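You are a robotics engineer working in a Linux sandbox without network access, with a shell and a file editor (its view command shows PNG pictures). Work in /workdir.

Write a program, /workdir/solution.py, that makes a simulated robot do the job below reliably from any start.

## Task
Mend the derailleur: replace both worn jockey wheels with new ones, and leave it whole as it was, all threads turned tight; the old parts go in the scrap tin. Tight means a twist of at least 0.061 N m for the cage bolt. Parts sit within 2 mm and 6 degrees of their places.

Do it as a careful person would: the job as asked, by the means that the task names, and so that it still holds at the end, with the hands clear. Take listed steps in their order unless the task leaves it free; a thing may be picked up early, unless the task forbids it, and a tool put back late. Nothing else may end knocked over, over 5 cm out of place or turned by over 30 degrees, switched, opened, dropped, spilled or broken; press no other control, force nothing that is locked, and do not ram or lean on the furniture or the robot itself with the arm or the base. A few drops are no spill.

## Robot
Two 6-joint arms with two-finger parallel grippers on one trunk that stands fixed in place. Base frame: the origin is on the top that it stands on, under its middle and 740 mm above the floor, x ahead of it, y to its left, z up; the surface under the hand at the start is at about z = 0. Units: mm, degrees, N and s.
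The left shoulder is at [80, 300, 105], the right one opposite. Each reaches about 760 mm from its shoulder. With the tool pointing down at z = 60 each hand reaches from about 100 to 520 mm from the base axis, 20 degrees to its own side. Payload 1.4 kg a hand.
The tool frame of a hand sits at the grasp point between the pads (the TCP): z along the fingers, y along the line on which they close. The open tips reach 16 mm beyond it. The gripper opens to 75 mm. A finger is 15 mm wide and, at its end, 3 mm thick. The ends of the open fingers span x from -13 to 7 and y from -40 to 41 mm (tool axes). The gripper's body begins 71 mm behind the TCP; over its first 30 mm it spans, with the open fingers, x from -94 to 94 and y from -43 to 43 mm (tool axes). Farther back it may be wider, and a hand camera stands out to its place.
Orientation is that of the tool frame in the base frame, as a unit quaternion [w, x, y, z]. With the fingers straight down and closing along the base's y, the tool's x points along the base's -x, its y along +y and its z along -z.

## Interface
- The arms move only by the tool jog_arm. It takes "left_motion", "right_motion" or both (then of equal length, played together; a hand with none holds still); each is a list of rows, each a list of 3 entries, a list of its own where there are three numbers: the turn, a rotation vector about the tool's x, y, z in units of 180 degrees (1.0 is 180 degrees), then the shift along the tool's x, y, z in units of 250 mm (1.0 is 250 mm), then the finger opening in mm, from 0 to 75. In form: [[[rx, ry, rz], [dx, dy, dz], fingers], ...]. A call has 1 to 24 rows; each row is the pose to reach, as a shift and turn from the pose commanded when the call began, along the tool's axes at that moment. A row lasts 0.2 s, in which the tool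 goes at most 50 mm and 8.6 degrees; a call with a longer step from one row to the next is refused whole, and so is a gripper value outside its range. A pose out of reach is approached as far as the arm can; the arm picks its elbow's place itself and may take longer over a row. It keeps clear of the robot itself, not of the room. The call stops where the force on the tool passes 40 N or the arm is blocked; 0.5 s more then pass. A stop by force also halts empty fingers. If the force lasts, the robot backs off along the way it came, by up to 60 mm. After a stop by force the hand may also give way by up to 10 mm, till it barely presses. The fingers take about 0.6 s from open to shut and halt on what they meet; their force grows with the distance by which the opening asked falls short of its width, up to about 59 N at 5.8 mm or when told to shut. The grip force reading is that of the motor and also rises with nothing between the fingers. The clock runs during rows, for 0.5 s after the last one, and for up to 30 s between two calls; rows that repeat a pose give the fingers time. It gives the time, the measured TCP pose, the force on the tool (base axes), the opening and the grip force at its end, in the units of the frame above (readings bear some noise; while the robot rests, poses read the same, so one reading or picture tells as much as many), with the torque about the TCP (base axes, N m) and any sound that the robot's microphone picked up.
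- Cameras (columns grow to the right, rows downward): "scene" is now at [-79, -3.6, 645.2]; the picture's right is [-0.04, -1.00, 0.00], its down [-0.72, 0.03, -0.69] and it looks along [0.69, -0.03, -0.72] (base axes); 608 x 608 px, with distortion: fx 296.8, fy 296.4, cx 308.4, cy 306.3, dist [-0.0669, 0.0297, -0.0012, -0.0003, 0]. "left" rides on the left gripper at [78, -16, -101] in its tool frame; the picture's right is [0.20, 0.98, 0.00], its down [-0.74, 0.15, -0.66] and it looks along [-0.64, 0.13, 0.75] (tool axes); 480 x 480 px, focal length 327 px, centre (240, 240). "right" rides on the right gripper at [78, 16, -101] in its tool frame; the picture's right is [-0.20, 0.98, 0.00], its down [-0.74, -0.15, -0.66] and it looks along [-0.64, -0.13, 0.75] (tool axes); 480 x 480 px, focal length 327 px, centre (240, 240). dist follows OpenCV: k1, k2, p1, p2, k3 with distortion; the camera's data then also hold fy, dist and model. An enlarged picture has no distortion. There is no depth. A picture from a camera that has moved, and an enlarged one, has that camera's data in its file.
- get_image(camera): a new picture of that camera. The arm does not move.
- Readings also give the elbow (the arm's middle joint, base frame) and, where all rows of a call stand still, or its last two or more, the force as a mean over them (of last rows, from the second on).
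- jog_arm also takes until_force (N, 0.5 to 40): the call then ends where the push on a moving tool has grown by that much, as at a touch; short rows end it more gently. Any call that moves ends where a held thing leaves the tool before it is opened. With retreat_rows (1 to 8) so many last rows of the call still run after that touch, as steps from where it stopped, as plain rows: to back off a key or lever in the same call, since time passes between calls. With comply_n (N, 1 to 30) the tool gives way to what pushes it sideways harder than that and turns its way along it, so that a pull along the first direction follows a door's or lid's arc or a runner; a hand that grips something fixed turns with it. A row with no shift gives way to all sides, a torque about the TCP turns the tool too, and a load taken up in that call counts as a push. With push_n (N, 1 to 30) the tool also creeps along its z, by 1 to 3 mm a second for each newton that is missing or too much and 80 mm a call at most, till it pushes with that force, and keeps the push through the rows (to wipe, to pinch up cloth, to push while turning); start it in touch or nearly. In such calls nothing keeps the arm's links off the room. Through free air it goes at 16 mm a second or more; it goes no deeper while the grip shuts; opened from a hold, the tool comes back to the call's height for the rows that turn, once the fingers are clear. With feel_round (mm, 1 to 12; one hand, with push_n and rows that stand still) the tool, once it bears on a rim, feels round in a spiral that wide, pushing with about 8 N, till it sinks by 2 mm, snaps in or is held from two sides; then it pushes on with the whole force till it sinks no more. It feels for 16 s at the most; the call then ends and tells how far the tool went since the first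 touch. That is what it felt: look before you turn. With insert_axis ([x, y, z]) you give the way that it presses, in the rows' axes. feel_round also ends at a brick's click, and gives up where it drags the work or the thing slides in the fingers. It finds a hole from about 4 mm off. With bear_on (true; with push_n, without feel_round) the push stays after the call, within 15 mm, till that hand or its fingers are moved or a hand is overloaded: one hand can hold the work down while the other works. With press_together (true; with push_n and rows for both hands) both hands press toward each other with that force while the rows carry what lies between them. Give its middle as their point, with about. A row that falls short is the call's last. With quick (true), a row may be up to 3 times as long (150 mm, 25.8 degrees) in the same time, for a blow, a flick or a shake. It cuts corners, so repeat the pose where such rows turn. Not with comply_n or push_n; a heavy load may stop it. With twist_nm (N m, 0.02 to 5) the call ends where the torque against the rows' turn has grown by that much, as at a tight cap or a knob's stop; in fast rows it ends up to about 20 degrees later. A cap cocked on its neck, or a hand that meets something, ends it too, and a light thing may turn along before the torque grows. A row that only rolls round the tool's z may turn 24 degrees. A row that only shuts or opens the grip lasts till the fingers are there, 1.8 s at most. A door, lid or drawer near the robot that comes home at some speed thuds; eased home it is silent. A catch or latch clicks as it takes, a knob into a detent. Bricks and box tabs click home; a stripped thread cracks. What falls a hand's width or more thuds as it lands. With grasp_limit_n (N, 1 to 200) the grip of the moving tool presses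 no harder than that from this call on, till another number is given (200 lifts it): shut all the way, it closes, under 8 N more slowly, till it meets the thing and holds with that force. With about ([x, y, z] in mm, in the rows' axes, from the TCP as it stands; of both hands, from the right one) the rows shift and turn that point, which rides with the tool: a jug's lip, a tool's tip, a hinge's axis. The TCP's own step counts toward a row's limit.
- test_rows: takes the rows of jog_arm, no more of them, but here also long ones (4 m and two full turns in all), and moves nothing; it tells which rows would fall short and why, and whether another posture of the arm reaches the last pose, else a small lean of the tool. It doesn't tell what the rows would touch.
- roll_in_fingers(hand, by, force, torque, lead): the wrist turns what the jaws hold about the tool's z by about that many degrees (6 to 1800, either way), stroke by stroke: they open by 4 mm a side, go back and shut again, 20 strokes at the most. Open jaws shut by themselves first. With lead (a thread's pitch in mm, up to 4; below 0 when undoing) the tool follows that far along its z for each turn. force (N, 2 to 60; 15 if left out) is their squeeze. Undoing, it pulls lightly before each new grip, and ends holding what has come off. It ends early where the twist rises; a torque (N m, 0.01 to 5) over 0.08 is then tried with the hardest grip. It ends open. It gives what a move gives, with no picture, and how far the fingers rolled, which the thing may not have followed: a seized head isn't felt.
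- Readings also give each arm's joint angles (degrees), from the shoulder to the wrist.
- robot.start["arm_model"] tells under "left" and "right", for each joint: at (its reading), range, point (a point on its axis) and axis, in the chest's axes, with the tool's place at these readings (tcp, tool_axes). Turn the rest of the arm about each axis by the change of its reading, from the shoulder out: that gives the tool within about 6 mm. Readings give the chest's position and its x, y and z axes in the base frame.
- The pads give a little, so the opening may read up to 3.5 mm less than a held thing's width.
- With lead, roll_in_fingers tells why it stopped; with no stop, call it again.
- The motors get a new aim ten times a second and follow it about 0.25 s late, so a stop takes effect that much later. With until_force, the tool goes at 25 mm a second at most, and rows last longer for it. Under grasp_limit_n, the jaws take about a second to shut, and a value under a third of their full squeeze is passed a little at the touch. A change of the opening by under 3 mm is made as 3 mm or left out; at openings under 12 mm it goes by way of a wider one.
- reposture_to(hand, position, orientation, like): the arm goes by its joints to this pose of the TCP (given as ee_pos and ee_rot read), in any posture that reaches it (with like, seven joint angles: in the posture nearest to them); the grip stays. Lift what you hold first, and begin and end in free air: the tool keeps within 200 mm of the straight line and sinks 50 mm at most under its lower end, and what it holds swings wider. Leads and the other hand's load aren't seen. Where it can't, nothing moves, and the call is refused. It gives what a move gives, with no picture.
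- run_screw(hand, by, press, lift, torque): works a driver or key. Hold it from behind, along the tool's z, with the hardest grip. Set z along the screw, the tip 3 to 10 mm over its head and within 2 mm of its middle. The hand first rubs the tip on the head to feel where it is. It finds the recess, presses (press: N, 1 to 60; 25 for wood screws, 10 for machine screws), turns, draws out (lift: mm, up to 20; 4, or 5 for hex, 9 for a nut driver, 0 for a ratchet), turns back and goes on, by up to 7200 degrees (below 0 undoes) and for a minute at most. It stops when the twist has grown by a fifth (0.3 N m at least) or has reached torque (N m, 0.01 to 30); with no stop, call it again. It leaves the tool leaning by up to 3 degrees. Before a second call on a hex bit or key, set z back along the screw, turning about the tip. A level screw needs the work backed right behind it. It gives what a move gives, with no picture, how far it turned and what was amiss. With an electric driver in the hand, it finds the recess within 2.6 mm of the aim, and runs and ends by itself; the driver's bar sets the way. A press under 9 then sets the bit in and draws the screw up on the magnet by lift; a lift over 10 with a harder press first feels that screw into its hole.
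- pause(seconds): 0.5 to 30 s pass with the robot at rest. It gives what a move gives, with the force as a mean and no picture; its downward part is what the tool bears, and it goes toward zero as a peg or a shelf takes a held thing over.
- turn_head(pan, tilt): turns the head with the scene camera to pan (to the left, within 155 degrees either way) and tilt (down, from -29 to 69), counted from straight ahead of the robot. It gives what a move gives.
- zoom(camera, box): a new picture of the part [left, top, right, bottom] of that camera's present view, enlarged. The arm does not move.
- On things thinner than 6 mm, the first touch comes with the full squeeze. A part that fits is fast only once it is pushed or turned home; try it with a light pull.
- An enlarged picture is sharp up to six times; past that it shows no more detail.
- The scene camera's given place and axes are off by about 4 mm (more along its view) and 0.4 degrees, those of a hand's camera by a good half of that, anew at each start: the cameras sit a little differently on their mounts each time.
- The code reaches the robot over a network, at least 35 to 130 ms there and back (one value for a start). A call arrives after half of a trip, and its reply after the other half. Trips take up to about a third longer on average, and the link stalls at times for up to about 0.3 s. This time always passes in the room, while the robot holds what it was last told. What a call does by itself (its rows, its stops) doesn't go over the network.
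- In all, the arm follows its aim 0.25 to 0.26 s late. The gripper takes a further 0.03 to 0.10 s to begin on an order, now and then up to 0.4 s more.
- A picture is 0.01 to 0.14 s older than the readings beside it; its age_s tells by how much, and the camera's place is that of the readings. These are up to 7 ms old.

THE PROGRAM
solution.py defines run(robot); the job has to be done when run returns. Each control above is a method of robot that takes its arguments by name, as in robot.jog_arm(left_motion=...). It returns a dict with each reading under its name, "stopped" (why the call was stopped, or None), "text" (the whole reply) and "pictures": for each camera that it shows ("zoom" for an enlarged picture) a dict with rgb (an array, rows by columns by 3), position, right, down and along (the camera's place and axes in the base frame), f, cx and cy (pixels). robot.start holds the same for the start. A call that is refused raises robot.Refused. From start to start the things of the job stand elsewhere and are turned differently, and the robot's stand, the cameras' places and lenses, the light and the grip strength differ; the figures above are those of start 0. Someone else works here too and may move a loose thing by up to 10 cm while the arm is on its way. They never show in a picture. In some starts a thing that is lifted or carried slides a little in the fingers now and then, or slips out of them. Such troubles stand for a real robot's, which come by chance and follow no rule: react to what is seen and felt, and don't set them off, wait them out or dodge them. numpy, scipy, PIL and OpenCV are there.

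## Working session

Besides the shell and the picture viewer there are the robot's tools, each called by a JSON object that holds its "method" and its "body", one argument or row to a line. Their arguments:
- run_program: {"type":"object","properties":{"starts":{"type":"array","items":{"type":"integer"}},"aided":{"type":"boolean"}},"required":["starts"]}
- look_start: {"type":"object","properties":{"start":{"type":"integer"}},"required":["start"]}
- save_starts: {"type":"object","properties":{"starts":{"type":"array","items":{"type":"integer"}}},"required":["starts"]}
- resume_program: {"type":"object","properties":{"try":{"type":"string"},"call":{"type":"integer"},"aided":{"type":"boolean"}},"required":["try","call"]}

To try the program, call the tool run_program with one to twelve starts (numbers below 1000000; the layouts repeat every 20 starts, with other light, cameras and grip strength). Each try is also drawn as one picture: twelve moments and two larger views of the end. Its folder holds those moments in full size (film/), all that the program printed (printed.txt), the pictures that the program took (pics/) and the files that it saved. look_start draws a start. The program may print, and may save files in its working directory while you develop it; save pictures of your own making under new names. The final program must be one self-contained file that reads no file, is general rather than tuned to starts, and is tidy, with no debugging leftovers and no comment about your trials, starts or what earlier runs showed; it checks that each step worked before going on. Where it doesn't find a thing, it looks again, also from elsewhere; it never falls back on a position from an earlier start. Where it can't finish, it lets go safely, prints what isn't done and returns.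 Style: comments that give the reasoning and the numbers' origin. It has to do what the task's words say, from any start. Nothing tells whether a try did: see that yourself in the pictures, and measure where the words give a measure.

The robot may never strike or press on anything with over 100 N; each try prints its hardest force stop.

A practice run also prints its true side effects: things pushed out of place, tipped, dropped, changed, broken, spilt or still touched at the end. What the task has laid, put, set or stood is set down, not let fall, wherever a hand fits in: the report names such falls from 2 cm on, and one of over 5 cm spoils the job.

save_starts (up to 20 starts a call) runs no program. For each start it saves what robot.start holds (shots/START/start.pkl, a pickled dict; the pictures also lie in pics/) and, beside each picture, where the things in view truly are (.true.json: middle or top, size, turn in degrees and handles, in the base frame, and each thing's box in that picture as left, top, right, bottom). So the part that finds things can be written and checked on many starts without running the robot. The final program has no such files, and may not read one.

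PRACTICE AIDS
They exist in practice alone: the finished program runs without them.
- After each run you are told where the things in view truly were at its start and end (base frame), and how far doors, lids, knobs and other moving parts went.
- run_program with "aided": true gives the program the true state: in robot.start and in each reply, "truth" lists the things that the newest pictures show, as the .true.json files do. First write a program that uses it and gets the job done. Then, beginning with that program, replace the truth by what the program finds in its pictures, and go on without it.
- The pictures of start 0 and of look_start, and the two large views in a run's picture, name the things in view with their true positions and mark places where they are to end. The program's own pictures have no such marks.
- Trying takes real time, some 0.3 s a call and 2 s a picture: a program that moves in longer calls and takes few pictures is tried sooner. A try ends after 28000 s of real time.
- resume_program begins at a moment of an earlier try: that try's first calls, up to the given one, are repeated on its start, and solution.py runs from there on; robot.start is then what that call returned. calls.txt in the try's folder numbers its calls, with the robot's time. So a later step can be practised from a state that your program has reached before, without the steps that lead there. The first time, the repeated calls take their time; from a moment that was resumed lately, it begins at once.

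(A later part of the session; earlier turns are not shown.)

```bash
cd /workdir/dev; cat p1_geo.py p2_model.py
```

```text
import itertools
from dataclasses import dataclass

import cv2
import numpy as np
from scipy.linalg import block_diag
from scipy.spatial.transform import Rotation

# ----------------------------------------------------------------------------------------------
# Geometry.  Lengths are in mm.  "Board frame": origin under the job board's middle, on the table
# top; x runs along the board's short side away from the robot, y to the left, z up.
# ----------------------------------------------------------------------------------------------


def vec(*values):
    return np.array(values, float)


def norm(v):
    return float(np.linalg.norm(v))


def turn(rotvec):
    """Rotation matrix of a rotation vector in radians."""
    return cv2.Rodrigues(np.asarray(rotvec, float))[0]


def turn_of(matrix):
    """Rotation vector in radians of a rotation matrix."""
    return Rotation.from_matrix(matrix).as_rotvec()


def about_z(degrees):
    return turn(vec(0, 0, np.radians(degrees)))


def wrap(angle, period=360.0):
    return (angle + period / 2) % period - period / 2


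def pointing_down(yaw):
    """Tool axes with the fingers straight down.  At yaw 0 the camera is on the robot's side."""
    return about_z(yaw) @ np.diag([-1.0, 1.0, -1.0])


def spread_of(shift, degrees):
    """Covariance of a pose from the spreads of its shift and its turn (a number or one for each axis)."""
    return np.diag(np.r_[np.ones(3) * shift, np.ones(3) * np.radians(degrees)] ** 2)


class Pose:
    """A rigid transform: the place p and the axes R of one frame in another."""

    def __init__(self, p=(0, 0, 0), R=np.eye(3)):
        self.p, self.R = np.array(p, float), np.array(R, float)

    def __matmul__(self, other):
        return Pose(self.p + self.R @ other.p, self.R @ other.R)

    def __call__(self, points):
        return np.asarray(points, float) @ self.R.T + self.p

    def inverse(self):
        return Pose(-self.R.T @ self.p, self.R.T)

    def shifted(self, x=0.0, y=0.0, z=0.0):
        return Pose(self.p + vec(x, y, z), self.R)

    def stepped(self, step):
        """Shifted by step[:3] and turned by step[3:] about its own place, in the outer axes."""
        return Pose(self.p + step[:3], turn(step[3:]) @ self.R)

    def step_to(self, other):
        return np.r_[other.p - self.p, turn_of(other.R @ self.R.T)]

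    @property
    def yaw(self):
        """Heading of the y axis, which is the same for a part and for a tool pointing down."""
        return float(np.degrees(np.arctan2(-self.R[0, 1], self.R[1, 1])))

    @property
    def tilt(self):
        return float(np.degrees(np.arccos(min(1.0, abs(self.R[2, 2])))))


SHOULDER, PITCH, SWING, ROLL = 1, 3, 4, 5  # among the six joints; the last three are the wrist's


class Arm:
    """Kinematics of one arm from the robot's own description; angles in degrees."""

    JOINTS = [0, 1, 3, 4, 5, 6]  # entry 2 of the description has no axis and no range

    def __init__(self, start, side):
        model, chest = start["arm_model"][side], np.array(start["chest position"])
        self.at = np.array(model["at"])[self.JOINTS]
        self.range = np.array(model["range"])[self.JOINTS]
        self.points = np.array(model["point"])[self.JOINTS] + chest
        axes = np.array(model["axis"])[self.JOINTS]
        self.axes = axes / np.linalg.norm(axes, axis=1)[:, None]
        self.tool = Pose(model["tcp"] + chest, turn(turn_of(np.array(model["tool_axes"]).T)))

    def forward(self, q):
        """The tool's pose, and its shift and turn for each radian of each joint."""
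        R, shift, axes, points = np.eye(3), np.zeros(3), [], []
        for axis, point, angle in zip(self.axes, self.points, np.radians(q - self.at)):
            axes.append(R @ axis)
            points.append(R @ point + shift)
            R = R @ turn(axis * angle)
            shift = points[-1] - R @ point
        pose, axes = Pose(shift, R) @ self.tool, np.array(axes)
        return pose, np.vstack([np.cross(axes, pose.p - np.array(points)).T, axes.T])

    def inverse(self, goal, seed):
        """Joint angles for a pose, whatever their ranges; None beyond the arm's length."""
        q, weight = seed.copy(), vec(1, 1, 1, 200, 200, 200)  # 200 mm: the wrist's length
        for _ in range(40):
            pose, jacobian = self.forward(q)
            error, jacobian = pose.step_to(goal) * weight, jacobian * weight[:, None]
            if norm(error) < 0.01:
                return q
            step = np.degrees(np.linalg.solve(jacobian.T @ jacobian + 10 * np.eye(6), jacobian.T @ error))
            q += step * min(1.0, 25 / np.abs(step).max())
        return None

    def bearing(self, point):
        """Heading in degrees from the arm's first axis to a point."""
        return float(np.degrees(np.arctan2(*(point[:2] - self.points[0, :2])[::-1])))

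    def aimed_at(self, pose):
        """Rough joint angles for a pose with the fingers down, to start the search from."""
        bearing = self.bearing(pose.p)
        return vec(bearing * self.axes[0, 2], 20, 85, 70, 90, wrap(pose.yaw - bearing) * np.sign(self.axes[5, 2]))

    def margin(self, q):
        """Degrees left to the nearest end of a joint's range."""
        return float(np.minimum(q - self.range[:, 0], self.range[:, 1] - q).min())


# What a surface is made of.  VAGUE things hide others but their own outline is not trusted;
# ANY stands for a background that is not known.
MAT, WOOD, DARK, STEEL, GREY, RED, VAGUE, ANY = range(8)


class Solid:
    """A convex prism along its frame's z, with points on its edges for the cameras to find.

    circle (x, y, radius) marks it as a cylinder; holes are such circles, drilled through it.
    """

    def __init__(self, outline, z0, z1, stuff, spacing=None, circle=None, holes=(), pose=Pose()):
        self.outline, self.z0, self.z1, self.stuff = np.array(outline, float), z0, z1, stuff
        self.spacing, self.circle, self.holes, self.pose = spacing, circle, holes, pose
        sides = np.roll(self.outline, -1, 0) - self.outline
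        out = np.c_[sides[:, 1], -sides[:, 0]] / np.linalg.norm(sides, axis=1)[:, None]
        self.normals = np.vstack([np.c_[out, np.zeros(len(out))], [[0, 0, 1], [0, 0, -1]]]) @ pose.R.T
        self.offsets = np.r_[(out * self.outline).sum(1), z1, -z0] + self.normals @ pose.p

    def at(self, pose):
        return Solid(self.outline, self.z0, self.z1, self.stuff, self.spacing, self.circle, self.holes, pose @ self.pose)

    def edges(self, eye):
        """Points on the edges, and the edges' directions there."""
        points, ways = [np.zeros((0, 3))], [np.zeros((0, 3))]
        levels = [] if self.spacing is None else {self.z0, self.z1}

        def line(a, b):
            count = int(norm(b - a) / self.spacing)
            points.append(a + np.outer((np.arange(count) + 0.8) / (count + 0.6), b - a))
            ways.append(np.tile((b - a) / (norm(b - a) + 1e-9), (count, 1)))

        def rim(x, y, radius, z):
            out = ring(0, 0, 1, int(2 * np.pi * radius / self.spacing))
            points.append(np.c_[(x, y) + radius * out, np.full(len(out), z)])
            ways.append(np.c_[-out[:, 1], out[:, 0], np.zeros(len(out))])

        for z in levels:
            for circle in [*self.holes, self.circle] if self.circle else self.holes:
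                rim(*circle, z)
            for a, b in [] if self.circle else zip(self.outline, np.roll(self.outline, -1, 0)):
                line(np.r_[a, z], np.r_[b, z])
        if levels:
            feet = self.outline
            if self.circle:  # a cylinder's flanks are the two lines where the sight grazes it
                sight = self.pose.inverse()(eye)[:2] - self.circle[:2]
                angles = np.arctan2(sight[1], sight[0]) + vec(-1, 1) * np.arccos(min(1.0, self.circle[2] / norm(sight)))
                feet = self.circle[:2] + self.circle[2] * np.c_[np.cos(angles), np.sin(angles)]
            for foot in feet:
                line(np.r_[foot, self.z0], np.r_[foot, self.z1])
        return self.pose(np.vstack(points)), np.vstack(ways) @ self.pose.R.T

    def hit(self, eye, rays):
        """How far each ray goes till it meets the solid; infinite where it passes."""
        slope = rays @ self.normals.T
        slope[slope == 0] = 1e-12
        crossing = (self.offsets - self.normals @ eye) / slope
        enter, leave = np.where(slope < 0, crossing, -np.inf).max(1), np.where(slope > 0, crossing, np.inf).min(1)
        meets = (enter > 0) & (enter <= leave + 1e-6)
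        if self.holes:
            holes = np.array(self.holes)
            ends = self.pose.inverse()(eye + rays * np.array([enter, leave])[..., None])
            meets &= ~(np.linalg.norm(ends[:, :, None, :2] - holes[:, :2], axis=3) < holes[:, 2]).all(0).any(1)
        return np.where(meets, enter, np.inf)

    def clearance(self, points):
        """About how far the nearest of the points is outside of the solid."""
        return float((points @ self.normals.T - self.offsets).max(1).min())


def ring(x, y, radius, count):
    angles = np.arange(count) * 2 * np.pi / count
    return np.c_[x + radius * np.cos(angles), y + radius * np.sin(angles)]


def box(x0, x1, y0, y1, z0, z1, stuff, spacing=None):
    return Solid([(x0, y0), (x1, y0), (x1, y1), (x0, y1)], z0, z1, stuff, spacing)


def cylinder(x, y, radius, z0, z1, stuff, spacing=None, holes=()):
    # 20 sides, 0.6 % larger so that they straddle the circle.
    return Solid(ring(x, y, 1.006 * radius, 20), z0, z1, stuff, spacing, (x, y, radius), holes)


def first_hit(solids, eye, rays, beyond):
    """For each ray: how far it goes, and what it meets."""
    reaches = np.array([np.full(len(rays), 1e9)] + [solid.hit(eye, rays) for solid in solids])
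    return reaches.min(0), np.array([beyond] + [solid.stuff for solid in solids])[reaches.argmin(0)]


def placed(solids, pose):
    return [solid.at(pose) for solid in solids]



def room_between(points, solids):
    return min(solid.clearance(points) for solid in solids)

# ----------------------------------------------------------------------------------------------
# The job board and the parts.
# ----------------------------------------------------------------------------------------------
MAT_Z, MAT_HALF = 9.0, (135, 280)
FIXTURES = [
    box(-134.8, 134.8, -280, 280, MAT_Z - 0.01, MAT_Z, MAT, 9),
    box(-63.7, -16.3, -62.0, -18.3, MAT_Z, 42.4, WOOD, 3),   # block under the cage's end
    box(-53.1, -41.7, 50.1, 77.9, MAT_Z, 30.6, WOOD, 3),     # four cheeks round the derailleur
    box(-3.4, 43.7, 77.5, 91.3, MAT_Z, 30.6, WOOD, 3),
    box(-3.4, 43.7, 36.6, 50.2, MAT_Z, 30.6, WOOD, 3),
    box(81.0, 92.6, 37.8, 65.7, MAT_Z, 30.6, WOOD, 3),
    box(69.5, 100.8, -126.2, -94.5, MAT_Z, 48.6, WOOD, 3),   # the driver's stand
    box(-101.8, -88.2, -140.8, -89.5, MAT_Z, 26.8, WOOD, 3),  # holder for the bolts
    box(-103.2, -65.0, -202.9, -195.8, MAT_Z, 20.8, WOOD, 3),  # two rails for the plate
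    box(-103.2, -65.0, -234.7, -228.0, MAT_Z, 20.8, WOOD, 3),
    cylinder(90, 150, 8.8, MAT_Z, 21, WOOD, 3),              # four pegs for wheels
    cylinder(90, 215, 8.8, MAT_Z, 21, WOOD, 3),
    cylinder(-70, 145, 8.8, MAT_Z, 21, WOOD),
    cylinder(-70, 230, 8.8, MAT_Z, 21, WOOD),
]
DERAILLEUR = [
    cylinder(-26, 64, 14.7, MAT_Z, 44.4, DARK, 3),           # the cage's pivot
    box(-14, 48, 50.5, 77.4, MAT_Z, 37, DARK),               # the link and its steel cover
    box(-7.6, 43, 54.2, 73.8, 37, 37.7, STEEL, 3),
    box(42, 80, 37, 77, MAT_Z, 48, VAGUE),                   # hanger end and barrel adjuster
    box(46, 72, 70, 100, 18, 36, VAGUE),
    box(-53, -27, -49, 60, 41, 46, VAGUE),                   # inner cage plate
]
DRIVER = [box(76, 94, -150, -70, 114, 134, VAGUE), cylinder(85, -110, 6, 49, 114, VAGUE)]
BEHIND = [box(180, 500, -240, 240, 0, 300, VAGUE)]           # the leaflet stands there
POSTS, POST_TOP = [vec(-40, -36), vec(-40, 36)], 56.0
PEGS, PEG_TOP = [vec(-70, 145), vec(-70, 230)], 21.0
HOLES, HOLDER_TOP = [vec(-95, -129), vec(-95, -101)], 27.0
RAILS, RAIL_TOP = vec(-84, -215), 21.0

TIN_HALF, TIN_HEIGHT, TIN_FLOOR = (62.5, 50), 26.0, 4.0
# The tin's walls mirror the mat, so only its rim is sought.
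TIN = [Solid([(62.5, -44), (62.5, 44), (56.5, 50), (-56.5, 50), (-62.5, 44), (-62.5, -44), (-56.5, -50), (56.5, -50)],
             TIN_HEIGHT + 1, TIN_HEIGHT + 1, GREY, 3)]
TIN_WALLS = [box(*sides, 0, TIN_HEIGHT, VAGUE)
             for sides in ((-63, -59, -50, 50), (59, 63, -50, 50), (-63, 63, -50, -46), (-63, 63, 46, 50))]
TIN_HULL = [box(-66, 66, -54, 54, 0, TIN_HEIGHT + 2, VAGUE)]


def wheel_shape(stuff, hub, root, tip):
    """A jockey wheel of eleven teeth, about its middle; root and tip are a tooth's (radius, half width)."""
    tooth = Solid([(root[0], -root[1]), (tip[0], -tip[1]), tip, root], -1.1, 1.1, stuff, 1.5)
    holes = [(x, y, 2.22) for x, y in ring(0, 0, 14.25, 11)]
    return [cylinder(0, 0, 18.4, -1.1, 1.1, stuff, 1.5, holes), cylinder(0, 0, 10.5, -4, 3.7, hub, 1.5),
            *[tooth.at(Pose(R=about_z(k * 360 / 11))) for k in range(11)]]


def plate_shape():
    """The cage plate, about the middle of its top.  Steel mirrors the room, so only that face is sought."""
    solids = [box(-7.75, 7.75, -30, 30, 0, 0, STEEL, 1.5), box(-7, 7, -30, 30, -3, -0.2, VAGUE)]
    for end in (-36, 36):
        solids += [cylinder(0, end, 11.9, 0, 0, STEEL, 1.0, [(0, end, 2.95)]),
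                   cylinder(0, end, 11, -4, -3, VAGUE, holes=[(0, end, 9)])]
    return solids


POST = [cylinder(0, 0, 4.2, -0.3, -0.3, STEEL, 0.5), cylinder(0, 0, 2.35, -0.29, -0.29, DARK, 0.4)]


@dataclass(eq=False)
class Kind:
    """What parts of one sort share."""
    shape: list      # solids whose edges the cameras seek
    hull: list       # plain solids that stand for it as an obstacle
    radius: float
    top: float       # heights over its origin: of its top, and of the fingertips that take it
    tips: float
    width: float     # what the fingers read when they hold it
    opening: float
    squeeze: float
    slide: np.ndarray  # how it may slide and swing between the pads: a covariance in tool axes
    turns: tuple = (0,)
    hover: float = 6.0  # how high over its place it is held to be looked at


TEETH = tuple(range(-16, 17, 4))  # a wheel looks the same every 32.7 degrees
DISC = [cylinder(0, 0, 26, -1.5, 1.5, VAGUE), cylinder(0, 0, 12, -4, 4, VAGUE)]
NEW = Kind(wheel_shape(RED, STEEL, (17.9, 4.25), (25.3, 0.93)), DISC, 26, 4, -4.3, 47.5, 62, 40,
           spread_of((2, 0.6, 0.7), (0.7, 3, 4)), TEETH)
WORN = Kind(wheel_shape(DARK, DARK, (17.9, 3.9), (24.4, 0.1)), DISC, 26, 4, -4.0, 46.5, 62, 40, NEW.slide, TEETH)
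PLATE = Kind(plate_shape(), [box(-9, 9, -30, 30, -4, 0.5, VAGUE), *[cylinder(0, y, 13, -4, 0.5, VAGUE) for y in (-36, 36)]],
             48, 0, -5.0, 15.2, 30, 40, spread_of((2, 0.3, 0.7), (0.5, 2, 0.5)), tuple(range(-14, 15, 2)))
# An M5 bolt, about its tip: 8 mm of thread, the first of them chamfered, under a head 5 mm high.
# The head's rounded top shows no sure edge, so the bolt's tilt is not sought.
BOLT = Kind([cylinder(0, 0, 2.52, 1.05, 8, STEEL, 0.4), cylinder(0, 0, 4.25, 8, 8, STEEL, 0.5), cylinder(0, 0, 4.1, 8.2, 12.5, VAGUE)],
            [cylinder(0, 0, 5, 0, 13, VAGUE)], 8, 13, 9.6, 6.2, 19, 200, spread_of((1, 0.15, 0.3), 0.01), hover=12)


@dataclass(eq=False)
class Part:
    name: str
    kind: Kind
    pose: Pose  # where it was last seen or set down


# ----------------------------------------------------------------------------------------------
# The hand, in tool axes.
# ----------------------------------------------------------------------------------------------
TIP_Z = 15.0
HAND_F = 327.0  # a hand camera's focal length in px
# Straight stretches of one finger's outline, y counted outward from its pad: (from, to, points,
# the side on which the background lies).
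FINGER_LINES = [((6.06, 3.41, 11), (5.95, 7.39, -11), 12, 1), ((6.07, 10.71, -20), (5.92, 21.72, -46), 14, 1),
                ((-9.96, 0, 10), (-46.69, 0, -40), 20, -1)]
FINGER_TIP = [(6, 0, 15), (6, 3, 15), (-7, 0, 15), (-7, 3, 15)]
FINGER_KNEE = [(6, 0, -15), (6, 8.5, -15), (-28, 0, -15), (-28, 8.5, -15)]
FINGER_ROOT = [(6, 0, -66), (6, 25, -52), (6, 28, -70), (-62, 0, -62), (-62, 25, -62)]
PALM = [(x, y, z) for x in (14, -90) for y in (-75, 75) for z in (-70, -100)]


def hand_outline(opening):
    """Points on the fingers and on the gripper's body, to keep them clear of things."""
    def frame(x0, x1, y0, y1, z, spacing):
        xs, ys = (np.linspace(a, b, int((b - a) / spacing) + 2) for a, b in ((x0, x1), (y0, y1)))
        return [(x, y, z) for x in xs for y in ys]

    finger = [point for z in (15, 10, 5, 0, -5, -10, -20, -35, -50, -65)
              for point in frame(-7 + 0.7 * (z - 15), 6, 0, np.interp(z, (-52, -15, 15), (25, 8.5, 3)), z, 4 if z > -15 else 12)]
    finger = np.array(finger) + vec(0, opening / 2, 0)
    return np.vstack([finger, finger * vec(1, -1, 1), *[frame(-94, 94, -43, 43, z, 15) for z in (-71, -90, -110, -130)]])


def nominal_mount(side):
    """A hand camera's pose in its tool frame, as the robot's data sheet gives it."""
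    s = 1 if side == "right" else -1
    axes = np.array([(-0.2039 * s, 0.979, 0), (-0.7398, -0.1537 * s, -0.6551), (-0.6413, -0.1339 * s, 0.7555)])
    return Pose((77.7, 16 * s, -100.7), turn(turn_of(axes.T)))
```

```bash
cd /workdir/dev; cat p3_vis.py
```

```text
# ----------------------------------------------------------------------------------------------
# Seeing: a model's edges are drawn into a picture, and its pose is bent till they lie on the
# picture's own edges.
# ----------------------------------------------------------------------------------------------
EITHER_WAY = np.full(3, np.nan)  # a mix for an edge whose colours are not known
# A surface's tint is its red-to-green ratio over that of the mat; it is the same in any light.
GREY_TINT, WOOD_TINT = 1.19, 1.41


def rise_in(change, mixes):
    """How much of a change in colour goes the way that an edge should."""
    known = (change * mixes).sum(-1)
    return np.where(np.isnan(known), 0.6 * np.linalg.norm(change, axis=-1), known)


class View:
    """A picture without distortion, the camera's pose, and the part of it that fingers hide."""

    def __init__(self, picture, camera, mat_ratio=None):
        self.rgb, self.camera = picture["rgb"], camera
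        self.f, self.centre = picture["f"], vec(picture["cx"], picture["cy"]) - 0.5
        self.size = np.array(self.rgb.shape[1::-1])
        self.hidden = np.zeros(self.rgb.shape[:2], bool)
        self._smooth = {}
        # The mat's red-to-green ratio takes the light's colour out of what follows.  Nothing else
        # of any size is as green, so it is the lowest ratio that a fiftieth of a wide view has.
        pixels = cv2.resize(self.rgb, (120, 120), interpolation=cv2.INTER_AREA).reshape(-1, 3).astype(float)
        ratios = (pixels[:, 0] / (pixels[:, 1] + 1))[(pixels[:, 1] > 30) & (pixels.max(1) < 240)]
        self.mat_ratio = mat_ratio or float(np.median(ratios[ratios < np.percentile(ratios, 2) + 0.07]))

    def smooth(self, sigma):
        if sigma not in self._smooth:
            self._smooth[sigma] = cv2.GaussianBlur(self.rgb.astype(np.float32), (0, 0), sigma)
        return self._smooth[sigma]

    def project(self, points):
        local = self.camera.inverse()(points)
        return local[..., :2] / np.maximum(local[..., 2:], 1.0) * self.f + self.centre

    def depth(self, points):
        return (points - self.camera.p) @ self.camera.R[:, 2]

    def rays(self, pixels):
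        pixels = np.atleast_2d(pixels)
        return np.c_[(pixels - self.centre) / self.f, np.ones(len(pixels))] @ self.camera.R.T

    def on_level(self, pixels, z):
        rays = self.rays(pixels)
        return self.camera.p + rays * (z - self.camera.p[2]) / rays[:, 2:]

    def shows(self, pixels):
        inside = ((pixels > 3) & (pixels < self.size - 4)).all(-1)
        index = np.clip(pixels, 0, self.size - 1).astype(int)
        return inside & ~self.hidden[index[..., 1], index[..., 0]]

    def sample(self, pixels, sigma):
        pixels = pixels.astype(np.float32)
        return cv2.remap(self.smooth(sigma), pixels[..., 0], pixels[..., 1], cv2.INTER_LINEAR,
                         borderMode=cv2.BORDER_REPLICATE)

    def colours(self, points, others=()):
        """Tint and green level at a grid of points; NaN where unseen or where one of others shows."""
        pixels = self.project(points)
        colours = self.sample(pixels, 0.9)
        seen = self.shows(pixels) & (self.depth(points) > 30)
        seen[seen] = first_hit(others, self.camera.p, points[seen] - self.camera.p, ANY)[1] == ANY
        return np.where(seen, [colours[..., 0] / (colours[..., 1] + 1) / self.mat_ratio, colours[..., 1]], np.nan)

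    def hide_fingers(self, tool, opening):
        mask = np.zeros(self.hidden.shape, np.uint8)
        pieces = [(np.array(piece) + vec(0, opening / 2, 0)) * vec(1, sign, 1)
                  for piece in (FINGER_TIP + FINGER_KNEE, FINGER_KNEE + FINGER_ROOT) for sign in (1, -1)]
        for piece in pieces + [PALM]:
            corners = np.round(self.project(tool(piece))).astype(np.int32)
            cv2.fillConvexPoly(mask, cv2.convexHull(corners), 1)
        grow = 11  # px: the width of the blur
        self.hidden = cv2.dilate(mask, cv2.getStructuringElement(cv2.MORPH_ELLIPSE, (grow, grow))) > 0

    def contrast(self):
        """For each pair of stuffs, the mix of R, G and B that rises from the first to the second."""
        warm = 1.5 * vec(1, -self.mat_ratio, 0)  # zero on the mat, in light and in shadow alike
        table = np.zeros((ANY + 1, ANY + 1, 3))
        for a, b, mix in [(MAT, WOOD, warm), (DARK, WOOD, warm), (DARK, MAT, vec(0, 1, 0)),
                          (DARK, STEEL, vec(0.3, 0.4, 0.3)), (MAT, STEEL, vec(1, -0.4 * self.mat_ratio, 0)),
                          (RED, STEEL, vec(-0.6, 1, 0)), (MAT, RED, warm), (STEEL, WOOD, vec(1, 0, -1)),
                          (MAT, GREY, 2 * warm), (GREY, WOOD, 3 * vec(1, -GREY_TINT * self.mat_ratio, 0)),
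                          (ANY, RED, vec(0.6, -0.8, 0)), (DARK, ANY, vec(0, 1, 0)), (ANY, STEEL, EITHER_WAY)]:
            table[a, b], table[b, a] = mix, -mix
        return table

    def across(self, points, ways):
        """Where edge points fall in the picture, and the directions across their edges."""
        pixels = self.project(points)
        along = self.project(points + 0.1 * ways) - pixels
        length = np.linalg.norm(along, axis=1) + 1e-9
        return pixels, np.c_[-along[:, 1], along[:, 0]] / length[:, None], length

    def expected_edges(self, solids, others=(), beyond=WOOD):
        """The solids' edge points that should show as a border between two known stuffs."""
        found = [solid.edges(self.camera.p) for solid in solids]
        points, ways = np.vstack([f[0] for f in found]), np.vstack([f[1] for f in found])
        pixels, normals, length = self.across(points, ways)
        depth = self.depth(points)
        keep = (depth > 30) & self.shows(pixels) & (length * depth > 0.03 * self.f)  # not seen end on
        points, pixels, normals, depth = points[keep], pixels[keep], normals[keep], depth[keep]
        gap = 2.5 * max(1.0, self.f / 500)  # both stuffs must reach this far, in px
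        probes = np.vstack([pixels + step * normals for step in (0, -0.4 * gap, 0.4 * gap, -gap, gap)])
        reach, stuff = first_hit([*solids, *others], self.camera.p, self.rays(probes), beyond)
        reach, stuff = reach.reshape(5, -1), stuff.reshape(5, -1)
        mixes = self.contrast()[stuff[1], stuff[2]]
        keep = (reach[0] > depth - 1) & (stuff[1] == stuff[3]) & (stuff[2] == stuff[4]) & mixes.any(1)
        return points[keep], normals[keep], mixes[keep]

    def seek_edges(self, points, normals, mixes, reach):
        """Along each normal, the steepest rise within reach px: its place and its steepness."""
        pixels, steps = self.project(points), np.arange(-reach - 0.5, reach + 0.75, 0.5)
        lines = pixels[:, None] + steps[:, None] * normals[:, None]
        along = np.c_[normals[:, 1], -normals[:, 0]][:, None]
        colours = sum(self.sample(lines + side * along, 1.5 if reach > 5 else 0.9) for side in (-1.5, 0, 1.5)) / 3
        rise, steps, rows = rise_in(colours[:, 2:] - colours[:, :-2], mixes[:, None]), steps[1:-1], np.arange(len(points))
        best = np.argmax(rise * (1 - 0.5 * (steps / reach) ** 2), 1)  # the nearer of two is favoured
        for _ in range(3):
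            best = np.clip(best, 1, len(steps) - 2)
            best += np.argmax([rise[rows, best + k] for k in (-1, 0, 1)], 0) - 1
        best = np.clip(best, 1, len(steps) - 2)
        a, b, c = (rise[rows, best + k] for k in (-1, 0, 1))
        offset = steps[best] + 0.5 * np.clip((a - c) / np.minimum(2 * (a - 2 * b + c), -1e-6), -1, 1)
        peak = (b >= a) & (b >= c) & (b > 1.2)  # grey levels a px; less than that is grain
        return pixels + offset[:, None] * normals, np.where(peak, b, 0.0)

    def slopes(self, points, normals, about):
        """Px that each point moves across its edge for a shift, and a turn about a place, of the model."""
        local = self.camera.inverse()(points)
        shift = np.c_[normals, -(normals * local[:, :2]).sum(1) / local[:, 2]] * self.f / local[:, 2:]
        shift = shift @ self.camera.R.T
        return np.c_[shift, np.cross(points - about, shift)]

    def support(self, points, normals, mixes, sigma):
        """For each of many placings of the same edge points, how well the picture bears it out."""
        pixels = self.project(points)
        rise = self.sample(pixels + sigma / 2 * normals, sigma) - self.sample(pixels - sigma / 2 * normals, sigma)
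        return (np.clip(rise_in(rise, mixes) / 8, -0.3, 1) * self.shows(pixels)).sum(-1)


class Fit:
    """A fitted pose, the edge points that bore it out, and what they told (an inverse covariance)."""

    def __init__(self, pose, agreeing=0, expected=0, information=np.zeros((6, 6))):
        self.pose, self.agreeing, self.expected, self.information = pose, agreeing, expected, information
        self.share = agreeing / max(expected, 1)


def fit_edges(view, guess, spread, edges_at, reaches, moves_camera, start=None):
    """Robust Gauss-Newton fit of the camera's or a part's pose; spread is the guess's covariance."""
    pose, stiffness = start or guess, np.linalg.inv(spread)
    fit = Fit(pose)
    for reach in reaches:
        if moves_camera:
            view.camera = pose
        points, normals, mixes = edges_at(pose)
        if len(points) < 6:
            return Fit(pose)
        found, steepness = view.seek_edges(points, normals, mixes, reach)
        own = pose.inverse()(points)
        for round_ in range(5):
            if moves_camera:
                view.camera = pose
            else:
                points = pose(own)
            misses = ((found - view.project(points)) * normals).sum(1)
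            slopes = view.slopes(points, normals, pose.p) * (-1 if moves_camera else 1)
            weights = np.clip(steepness / 5, 0, 1) / (1 + (misses / max(reach / (2 + round_), 0.6)) ** 2) ** 2
            information = slopes.T @ (slopes * weights[:, None])
            pull = slopes.T @ (weights * misses) - stiffness @ guess.step_to(pose)
            pose = pose.stepped(np.linalg.solve(information + stiffness, pull))
        agree = (steepness > 0) & (np.abs(misses) < max(1.0, view.f / 600))
        fit = Fit(pose, int(agree.sum()), len(points), information)
        fit.pixels, fit.agree = view.project(points), agree  # DEV
    if moves_camera:
        view.camera = pose
    return fit


def find_camera(view, solids, others, spread, lost):
    """The camera's pose over the board.  When lost, turns of up to 8 degrees are searched first."""
    guess = start = view.camera
    if lost:
        points, normals, mixes = view.expected_edges(solids, others)
        if len(points) < 20:
            return Fit(guess)
        pick = np.linspace(0, len(points) - 1, min(len(points), 200)).astype(int)
        nod = np.arange(-8, 8.1, 0.6)
        turns = Rotation.from_rotvec([(a, b, c) for a in nod for b in nod for c in range(-6, 7, 2)], degrees=True)
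        turns = turns.as_matrix()
        local = np.einsum("nj,vjk->vnk", guess.inverse()(points[pick]), turns)
        best = np.argmax(view.support(guess(local), normals[pick], mixes[pick], 3.0))
        start = Pose(guess.p, guess.R @ turns[best])
    reaches = (14, 10, 7, 4, 3) if lost else (9, 5, 3)
    return fit_edges(view, guess, spread, lambda pose: view.expected_edges(solids, others), reaches, True, start)


def find_part(view, shape, guess, spread, others=(), turns=(0,), wide=None, beyond=ANY):
    """A part's pose in the board frame.  Level shifts of up to wide mm and the given turns about
    its own axis are searched first; spread is how far it may then be bent from there."""
    def edges_at(pose):
        return view.expected_edges(placed(shape, pose), others, beyond)

    size = view.f / max(30.0, float(view.depth(guess.p)))  # px to a mm
    start, best = guess, 0.0
    for angle in turns if wide else ():
        turned = guess @ Pose(R=about_z(angle))
        points, normals, mixes = edges_at(turned)
        if len(points) >= 6:
            pick = np.linspace(0, len(points) - 1, min(len(points), 120)).astype(int)
            step = max(wide / 12, 2 / size)
            grid = np.arange(-wide, wide + step / 2, step)
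            shifts = np.array([(x, y, 0) for x in grid for y in grid])
            scores = view.support(points[pick] + shifts[:, None], normals[pick], mixes[pick], round(0.7 * step * size, 1))
            if scores.max() / len(pick) > best:
                start, best = turned.shifted(*shifts[scores.argmax()]), scores.max() / len(pick)
    return fit_edges(view, Pose(guess.p, start.R), spread, edges_at, (9, 5, 3), False, start)


def level_grid(xs, ys, z, step):
    """Points on a level; rows go along x and columns along y."""
    x, y = np.meshgrid(np.arange(*xs, step), np.arange(*ys, step), indexing="ij")
    return np.dstack([x, y, np.full(x.shape, float(z))])


def find_rectangle(grid, evidence, half, band, guess=None):
    """The pose of the rectangle that best holds the evidence for it (1) and keeps that against it (-1)
    in a band round it, and its score in square mm.  A guess is kept as far as the evidence leaves it open."""
    step = grid[1, 0, 0] - grid[0, 0, 0]
    reach = int(norm(np.add(half, band)) / step) + 1
    around = level_grid((-reach, reach + 1), (-reach, reach + 1), 0, 1) * step
    evidence, best = np.pad(evidence.astype(np.float32), reach), (-np.inf, None)
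    for yaw in guess.yaw + np.arange(-4, 5, 2) if guess else range(-90, 90, 2):
        outside = (np.abs(around @ about_z(yaw))[..., :2] - half).max(2)
        stencil = np.clip(-2 * outside / step, -1, 1) * (outside < band)
        scores = cv2.matchTemplate(evidence, stencil.astype(np.float32), cv2.TM_CCORR) * step ** 2
        if guess:  # a mm of straying must gain what it would along 15 mm of outline
            scores = scores - 30 * (np.linalg.norm(grid[..., :2] - guess.p[:2], axis=2) + abs(yaw - guess.yaw))
        index = np.unravel_index(scores.argmax(), scores.shape)
        if scores[index] > best[0]:
            best = scores[index], Pose((*grid[index][:2], 0), about_z(yaw))
    return best[::-1]


def find_board(view):
    """Fit of the board's pose in the frame that the view's camera is given in."""
    grid = level_grid((0, 750), (-600, 600), MAT_Z, 5)  # all that the arms reach
    tint = view.colours(grid)[0]
    rough = find_rectangle(grid, 1.0 * (np.abs(tint - 1) < 0.08) - (tint > WOOD_TINT - 0.1), MAT_HALF, 25)[0]
    fits = [find_part(view, FIXTURES + DERAILLEUR, rough @ Pose(R=about_z(yaw)), spread_of((15, 15, 5), (0.5, 0.5, 3)),
                      DRIVER, beyond=WOOD) for yaw in (0, 180)]
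    return max(fits, key=lambda fit: fit.agreeing)


def find_tin(view, others, guess=None):
    """The scrap tin is the one large grey thing on the board: its pose, and how much of it shows.
    A place counts for it where it looks grey both at the height of its foot and of its rim."""
    evidence = 1.0
    for z in (MAT_Z + 2, MAT_Z + TIN_HEIGHT):
        grid = level_grid((-180, 160), (-330, 330), z, 2.5)
        off = np.abs(view.colours(grid, others)[0] - GREY_TINT)
        evidence = np.minimum(evidence, np.nan_to_num(np.clip((0.1 - off) / 0.03, -1, 1)))
    pose, score = find_rectangle(grid, evidence, TIN_HALF, 16, guess)
    return pose.shifted(z=MAT_Z), score / (4 * np.prod(TIN_HALF))


def find_mount(picture, side, opening):
    """A hand camera's true pose in its tool frame, from the outline of the open fingers."""
    guess, points, ways, outward = nominal_mount(side), [], [], []
    for sign in (1, -1):
        for a, b, count, background in FINGER_LINES:
            a, b = ((vec(*end) + vec(0, opening / 2, 0)) * vec(1, sign, 1) for end in (a, b))
            points += list(np.linspace(a, b, count))
            ways += [(b - a) / norm(b - a)] * count
            outward += [vec(0, sign * background, 0)] * count
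    view, points = View(picture, guess), np.array(points)
    pixels, normals, _ = view.across(points, np.array(ways))
    normals *= np.sign(((view.project(points + outward) - pixels) * normals).sum(1))[:, None]
    mixes = np.tile((0.5, 0.5, 0.0), (len(points), 1))  # the fingers are darker than all behind them
    # The mounts differ by about 2 mm and a quarter of a degree; four times that is searched.
    grid = np.arange(-8, 8.1, 1.0)
    shifts = np.array([(a, b, c) for a in grid for b in grid for c in grid])
    best = shifts[np.argmax(view.support(points - shifts[:, None], normals, mixes, 2.0))]
    return fit_edges(view, guess, spread_of(2.5, 0.25), lambda pose: (points, normals, mixes), (6, 4, 3), True,
                     guess.shifted(*best))
```

```bash
cd /workdir/dev; cat p4_hand.py
```

```text
# ----------------------------------------------------------------------------------------------
# Moving.
# ----------------------------------------------------------------------------------------------
class Trouble(Exception):
    """A step that could not be done."""


class Lost(Trouble):
    """A part is not where it should be."""

    def __init__(self, part, how):
        super().__init__("the %s %s" % (part.name, how))
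        self.part = part


CLEAR_Z = 76.0  # over the loosened bolts, which at 68 mm are the highest things but the driver


def camera_of(picture):
    axes = np.array([picture["right"], picture["down"], picture["along"]]).T
    return Pose(picture["position"], turn(turn_of(axes)))


def tips_at(place, z, yaw):
    """The tool's pose with the fingertips over a place, at a height, pointing straight down."""
    return Pose((place[0], place[1], z + TIP_Z), pointing_down(yaw))


class Hand:
    """One arm, steered by where its camera shows it to be rather than by where it reads."""

    # Degrees by which each link trails its motor (play in the gears) and, with sliding friction
    # added, its command.  Both lie against the way that the joint last went.
    PLAY = vec(0.14, 0.02, 0.01, 0.04, 0.03, 0.06)
    TRAIL = vec(0.3, 0.62, 0.45, 0.3, 0.28, 0.28)

    def __init__(self, robot, side, bench):
        self.robot, self.side, self.bench = robot, side, bench
        self.arm = Arm(robot.start, side)
        self.mount = nominal_mount(side)
        self.q, self.heading = self.arm.at.copy(), np.zeros(6)
        self.read(robot.start)
        self.opening, self.mat_ratio = 75.0, None
        self.load, self.grip = None, None  # the part in the fingers, and its pose in the tool frame
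        # The commanded pose is never read out; it is followed by adding up the rows, from the
        # first reading on.  doubt is its variance in each joint.
        self.command, self.doubt, self.trail = self.reading, np.full(6, 0.15 ** 2), self.TRAIL
        # Kalman state: true minus read joint angles (degrees), the error of the board's pose as
        # this arm's foot has it, and the error of the tool's pose on the wrist.
        self.state = np.zeros(18)
        self.spread = block_diag(np.diag(vec(2, 2, 3, 4, 2, 3) ** 2), np.eye(6), spread_of(0.4, 0.2))
        self.seen_at = None

    # -- where the hand is ----------------------------------------------------------------------
    def forget_board(self):
        """The board's pose is new from the head's camera, and only as good as that."""
        self.state[6:12], self.spread[6:12], self.spread[:, 6:12], self.seen_at = 0, 0, 0, None
        self.spread[6:12, 6:12] = spread_of((10, 10, 1.5), 0.8)

    def read(self, reply):
        w, x, y, z = reply[self.side + "_ee_rot"]
        self.q = np.array(reply[self.side + "_joint angles"])[Arm.JOINTS]
        self.take_reading(Pose(reply[self.side + "_ee_pos"], Rotation.from_quat([x, y, z, w]).as_matrix()))
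        self.width = reply[self.side + "_width"]
        self.twist = reply[self.side + "_wrist_torque"][2]
        self.force = np.array(reply[self.side + "_contact_force"])  # DEV
        self.reply = reply  # DEV

    def take_reading(self, pose):
        """The pose reads finer than the joint angles do, so they are worked back from it."""
        self.reading = pose
        self.q = self.joints_at(pose, self.q) - self.PLAY * self.heading

    def joints_at(self, pose, seed):
        q = self.arm.inverse(pose, seed)
        return seed if q is None else q

    def command_q(self):
        return self.joints_at(self.command, self.q)

    def pose_at(self, q, state):
        board, wrist = self.bench.board.stepped(state[6:12]), Pose().stepped(state[12:])
        return board.inverse() @ self.arm.forward(q + state[:6])[0] @ wrist

    @property
    def pose(self):
        """The tool's true pose in the board frame."""
        return self.pose_at(self.q, self.state)

    @property
    def point(self):
        """The point that is steered, in the tool frame: the load's origin, else between the fingertips."""
        return self.grip.p if self.load else vec(0, 0, TIP_Z)

    @property
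    def place(self):
        return self.pose(self.point)

    def at(self, place, yaw):
        """The tool's pose that has the steered point at a place, and the load level."""
        axes = pointing_down(yaw)
        if self.load:
            axes = turn(np.cross(axes @ self.grip.R[:, 2], (0, 0, 1))) @ axes
        return Pose(place - axes @ self.point, axes)

    def joints_for(self, pose, seed=None):
        """The readings at which the tool truly has a pose; None where the arm cannot take it.

        Far out and high up the wrist's pitch runs out.  The tool then leans about the steered point.
        """
        board, wrist = self.bench.board.stepped(self.state[6:12]), Pose().stepped(self.state[12:])
        goal, seed = board @ pose @ wrist.inverse(), (self.q if seed is None else seed) + self.state[:6]
        outward = -about_z(self.arm.bearing(goal.p)) @ self.arm.axes[PITCH]

        def leaning(degrees):
            axes = turn(np.radians(degrees) * outward) @ goal.R
            q = self.arm.inverse(Pose(goal(self.point) - axes @ self.point, axes), seed)
            within = q is not None and q[PITCH] - self.state[PITCH] < self.arm.range[PITCH, 1] - 1.3  # room for lead and nudges
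            return q - self.state[:6] if within else None

        q, least, most = leaning(0), 0.0, 24.0
        if q is None:
            q = leaning(most)
            while q is not None and most - least > 0.1:
                halfway = leaning((least + most) / 2)
                q, least, most = (q, (least + most) / 2, most) if halfway is None else (halfway, least, (least + most) / 2)
        return q if q is not None and self.arm.margin(q) > 0.7 else None

    def lean(self, pose):
        """Degrees by which the tool must lean to be at a pose; 90 where it cannot be there."""
        q = self.joints_for(pose, self.arm.aimed_at(self.bench.board @ pose))
        return 90.0 if q is None else np.degrees(norm(pose.step_to(self.pose_at(q, self.state))[3:]))

    def picture(self, box_=None):
        if box_ is None:
            picture = self.robot.get_image(camera=self.side)["pictures"][self.side]
        else:
            picture = self.robot.zoom(camera=self.side, box=box_)["pictures"]["zoom"]
        # The arm creeps on after a call; the picture's data hold the newest reading.
        self.take_reading(camera_of(picture) @ nominal_mount(self.side).inverse())
        return picture

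    def view_of(self, picture):
        view = View(picture, self.pose @ self.mount, self.mat_ratio)
        view.hide_fingers(self.pose, self.width)
        return view

    def zoom(self, point, half=20.0):
        """An enlarged view of what lies within half mm of a point."""
        local = (self.pose @ self.mount).inverse()(point)
        reach = float(np.clip(half * HAND_F / local[2], 40, 240))  # six times is as sharp as it gets
        u, v = np.clip(240 + HAND_F * local[:2] / local[2], reach, 480 - reach)
        return self.view_of(self.picture([round(edge) for edge in (u - reach, v - reach, u + reach, v + reach)]))

    def look(self):
        """Takes a picture, finds the hand's pose over the board in it and learns from that."""
        view = self.view_of(self.picture())
        # Which way the play lies is not sure, and the arm bends otherwise as it goes along.
        moved = np.abs(self.q - self.seen_at).max() if self.seen_at is not None else 0.0
        self.spread[:6, :6] += np.diag((0.5 * self.PLAY + 0.04 + 0.001 * min(moved, 60)) ** 2)
        guess = view.camera
        slopes = np.array([guess.step_to(self.pose_at(self.q, self.state + 1e-4 * unit) @ self.mount) / 1e-4
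                           for unit in np.eye(len(self.state))]).T
        spread = slopes @ self.spread @ slopes.T
        solids, others = self.bench.landmarks()
        for lost in ([True] if self.seen_at is None else [False, True]):
            view.camera = guess
            fit = find_camera(view, solids, others, spread * (4 if lost else 1), lost)
            change = guess.step_to(fit.pose)
            # A fit more than about seven spreads from the guess has caught on the wrong edges.
            if (fit.agreeing >= (60 if lost else 25) and fit.share > 0.55
                    and change @ np.linalg.solve(spread, change) < (200 if lost else 50)):
                self.state += self.spread @ slopes.T @ np.linalg.solve(spread, change)
                self.spread = np.linalg.inv(np.linalg.inv(self.spread) + slopes.T @ fit.information @ slopes)
                self.seen_at, self.mat_ratio = self.q.copy(), view.mat_ratio
                note_look(self, view, fit, guess, change @ np.linalg.solve(spread, change))  # DEV
                return view
        note_look(self, view, fit, guess, -change @ np.linalg.solve(spread, change))  # DEV
        return None

    # -- moving it ------------------------------------------------------------------------------
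    def send(self, commands, opening=None, **options):
        """Plays commanded poses as rows; the reason for a stop, if there was one."""
        self.opening = self.opening if opening is None else float(opening)
        for first in range(0, len(commands), 24):
            batch, back = commands[first:first + 24], self.command.inverse()
            rows = [[list(turn_of(row.R) / np.pi), list(row.p / 250), self.opening] for row in (back @ c for c in batch)]
            reply = self.robot.jog_arm(**{self.side + "_motion": rows}, **options)
            note_send(self, batch, options, reply)  # DEV
            self.read(reply)
            self.command = batch[-1]
            stopped = reply["stopped"] or ("out of reach" if "out of reach" in reply["text"] else None)
            if stopped:
                self.forget_command()
            if self.load and self.width < self.load.kind.width / 2:
                raise self.loses("slipped out of the fingers")
            if stopped:
                return stopped
        return None

    def loses(self, how):
        part, self.load = self.load, None
        part.pose = self.pose @ self.grip
        return Lost(part, how)

    def forget_command(self):
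        """After a stop the command lies somewhere near where the arm rests."""
        self.command, self.doubt = self.reading, np.full(6, 1.0)

    def drive(self, goals, opening=None, urge=0.0, rest=True, quick=False):
        """Takes the joints through goals, one to a row, each joint led by its friction.

        With rest, the lead is taken back at the end: a joint that is left at the brink of sliding
        creeps on at every jolt.  Before quick rows the fingers get a row of their own.
        """
        q, last, commands = self.q, self.command, [self.command] if quick else []
        lead, heading = self.command_q() - self.q, self.heading
        for goal in goals:
            going = np.abs(goal - q) > 0.03  # a joint with next to nothing to do keeps its command
            heading = np.where(going, np.sign(goal - q), heading)
            lead = np.where(going, (self.trail + urge) * heading, lead)
            q = np.where(going, goal, q)
            command = self.arm.forward(q + lead)[0]
            step = last.step_to(command)
            parts = int(max(norm(step[:3]) / 48, np.degrees(norm(step[3:])) / 8.4) / (3 if quick else 1)) + 1  # a row's limits
            commands += [last.stepped(step * (k + 1) / parts) for k in range(parts)]
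            last = command
        self.heading = heading
        commands += [last, last, self.arm.forward(q)[0]] if rest else [last]
        return self.send(commands, opening, **({"quick": True} if quick else {}))

    def follow(self, poses, opening=None, **manner):
        """Takes the tool through true poses, one to a row."""
        goals = [self.q]
        for pose in poses:
            goals.append(self.joints_for(pose, goals[-1]))
            if goals[-1] is None:
                raise Trouble("the %s hand cannot reach %s" % (self.side, np.round(pose.p)))
        return self.drive(goals[1:], opening, **manner)

    def line(self, goal, speed=150.0):
        """Poses on the straight way to a goal, at a speed in mm/s; a row lasts 0.2 s."""
        start = self.pose
        step = start.step_to(goal)
        count = int(max(norm(step[:3]) / (0.2 * speed), np.degrees(norm(step[3:])) / 7)) + 1
        return [start.stepped(step * (k + 1) / count) for k in range(count)]

    def glide(self, poses, opening=None):
        """A move through free air; how far the joints fall short tells of their command and friction."""
        before, start = self.q, ([self.pose] + poses)[-2]
        step = start.step_to(poses[-1])
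        if norm(step[:3]) > 3:  # the soft arm overshoots unless it is eased to its stop
            poses = poses[:-1] + [start.stepped(step * share) for share in (0.6, 0.9, 1.0)]
        stopped = self.follow(poses, opening)
        if not stopped:
            scatter = self.doubt + 0.2 ** 2  # a joint that slides lands some 0.2 degrees at random
            slid = np.abs(self.q - before) > 0.5
            short = slid * np.clip(self.joints_for(poses[-1]) - self.q, -3 * scatter ** 0.5, 3 * scatter ** 0.5)
            gain = slid * self.doubt / scatter
            self.command = self.arm.forward(self.command_q() - gain * short)[0]
            self.doubt = (1 - gain) * self.doubt + 0.02 ** 2
            self.trail = np.clip(self.trail + 0.1 * (1 - gain) * short * self.heading, 0.5 * self.TRAIL, 2.5 * self.TRAIL)
        return stopped

    def move(self, goal, speed=150.0, opening=None):
        return self.glide(self.line(goal, speed), opening)

    def levers(self):
        """How far the steered point goes for a degree of each joint."""
        return np.array([self.pose_at(self.q + 0.01 * unit, self.state)(self.point) - self.place for unit in np.eye(6)]).T / 0.01

    def settle(self, goal, across, heights, turned=3.0, tries=5):
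        """Nudges the hand till the steered point stands within heights over its goal, and within across
        of the line on which dip would take it there; turned is the heading's tolerance.

        Joints stick and jump, so each way is left to one joint: the height to the shoulder, and the two
        level ways to the wrist, whose levers are the shortest.  A joint that stuck is urged on harder.
        """
        urge = np.zeros(6)
        for _ in range(tries):
            levers, miss, change = self.levers(), goal(self.point) - self.place, np.zeros(6)
            change[[SHOULDER, PITCH, SWING]] = np.linalg.solve(levers[:, [SHOULDER, PITCH, SWING]], miss)
            change[SHOULDER] += np.mean(heights) / levers[2, SHOULDER]
            change[ROLL] = wrap(goal.yaw - self.pose.yaw) * np.sign(self.arm.axes[ROLL, 2])
            off = np.abs(change) * np.linalg.norm(levers, axis=0)
            aside = norm(off[[PITCH, SWING]]) > across
            change *= [0, not heights[0] < -miss[2] < heights[1], 0, aside and off[PITCH] > across / 2,
                       aside and off[SWING] > across / 2, abs(change[ROLL]) > turned]
            note_settle(self, miss, change, urge)  # DEV
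            if not change.any():
                return True
            before, whole = self.q, self.joints_for(goal.shifted(z=np.mean(heights)))
            if whole is None or np.abs(whole - before - change)[:ROLL].max() > 1.2 or self.arm.margin(before + change) < 0.6:
                self.move(goal.shifted(z=np.mean(heights)), 30)
            else:
                self.drive([before + change], urge=urge)
            urge = np.where(np.abs(self.q - before) < 0.4 * np.abs(change), urge + 0.08, 0.0)
        return False

    def dip(self, z, rest=False):
        """Takes the steered point to a height by the shoulder alone, at 10 mm/s.  The fingertips are
        about level with the shoulder, so they go nearly straight up and down."""
        change = np.eye(6)[SHOULDER] * (z - self.place[2]) / self.levers()[2, SHOULDER]
        count = int(abs(z - self.place[2]) / 2) + 1
        return self.drive([self.q + change * (k + 1) / count for k in range(count)], rest=rest)

    def fingers(self, opening, **options):
        return self.send([self.command] * 2, opening, **options)

    def swing(self, place, heights, yaws, opening):
        """Sets the fingers, then turns the upright tool about a place while its tips go from one height to another.

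        The TCP is 44 mm off the last joint's axis, so the whole arm takes part and has to be eased.
        """
        shares = (1 - np.cos(np.linspace(0, np.pi, int(abs(yaws[1] - yaws[0]) / 16) + 3)[1:])) / 2
        poses = [tips_at(place, np.interp(share, (0, 1), heights), np.interp(share, (0, 1), yaws)) for share in shares]
        stopped = self.follow(poses, opening, rest=opening > 0, quick=True)
        if stopped:
            raise Trouble("the %s hand was stopped in a stroke (%s)" % (self.side, stopped))

    def route(self, corners, goal, turning):
        """Poses along level stretches through corners to a goal; turning is the part of the way, as
        two shares of it, over which the wrist's roll changes."""
        start = self.pose
        corners = np.array([start.p, *corners, goal.p])
        lengths = np.r_[0, np.cumsum(np.linalg.norm(np.diff(corners, axis=0), axis=1) + 1e-6)]
        # The roll is counted from the arm's bearing, so it never goes the way round past its stop.
        first, last = (wrap(pose.yaw - self.bearing(pose.p)) for pose in (start, goal))
        poses, count = [], int(max(lengths[-1] / 22, abs(last - first) / 6 / (turning[1] - turning[0]))) + 1
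        for share in np.arange(1, count + 1) / count:
            place = vec(*[np.interp(share * lengths[-1], lengths, column) for column in corners.T])
            yaw = self.bearing(place) + np.interp(share, turning, (first, last))
            poses.append(Pose(place, about_z(yaw - goal.yaw) @ goal.R))
        return poses

    def bearing(self, place):
        return self.arm.bearing(self.bench.board(place)) - self.bench.board.yaw

    def way_to(self, goal, opening):
        """The plainest way over the board that keeps 20 mm from the tall things, or else the least crowded."""
        (x0, y0, z0), (x1, y1, z1), outline = self.pose.p, goal.p, hand_outline(opening)
        ways = [[], [(x0, y1)], [(x1, y0)], [(-70, y0), (-70, y1)]]
        ways += [[(x0, y0 + aside), (-70, y0 + aside), (-70, y1)] for aside in (-30, 30)]
        ways += [[(-70, y0), (-70, y1 + aside), (x1, y1 + aside)] for aside in (-30, 30)]
        best = (np.inf, None)
        for way in ways:
            for turning in ((0, 1), (0, 0.4), (0.6, 1)):
                poses = self.route([(*corner, max(z0, z1)) for corner in way], goal, turning)
                rooms = np.array([room_between(pose(outline), self.bench.tall()) for pose in poses])
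                crowding = (np.maximum(0, 20 - rooms) ** 2).sum()
                if crowding == 0:
                    return poses
                best = min(best, (crowding + len(poses), poses), key=lambda pair: pair[0])
        return best[1]

    def travel(self, goal, opening=None):
        """Up over all that lies on the board, across and round the driver, and down to a goal."""
        here = self.pose
        height = CLEAR_Z + max(TIP_Z, self.point[2] + (4 if self.load and self.load.kind is not BOLT else 0))
        if norm(here.p[:2] - goal.p[:2]) < 8 and abs(wrap(here.yaw - goal.yaw)) < 10:
            stopped = self.move(goal, 60, opening)
        else:
            stopped = here.p[2] < height - 3 and self.move(here.shifted(z=height - here.p[2]), 80)
            above = goal.shifted(z=max(0.0, height - goal.p[2]))
            stopped = stopped or self.glide(self.way_to(above, max(self.width, opening or 0)), opening)
            if not stopped and above.p[2] > goal.p[2]:
                stopped = self.move(goal, 70)
        if stopped:
            raise Trouble("the %s hand was stopped on its way (%s)" % (self.side, stopped))
```

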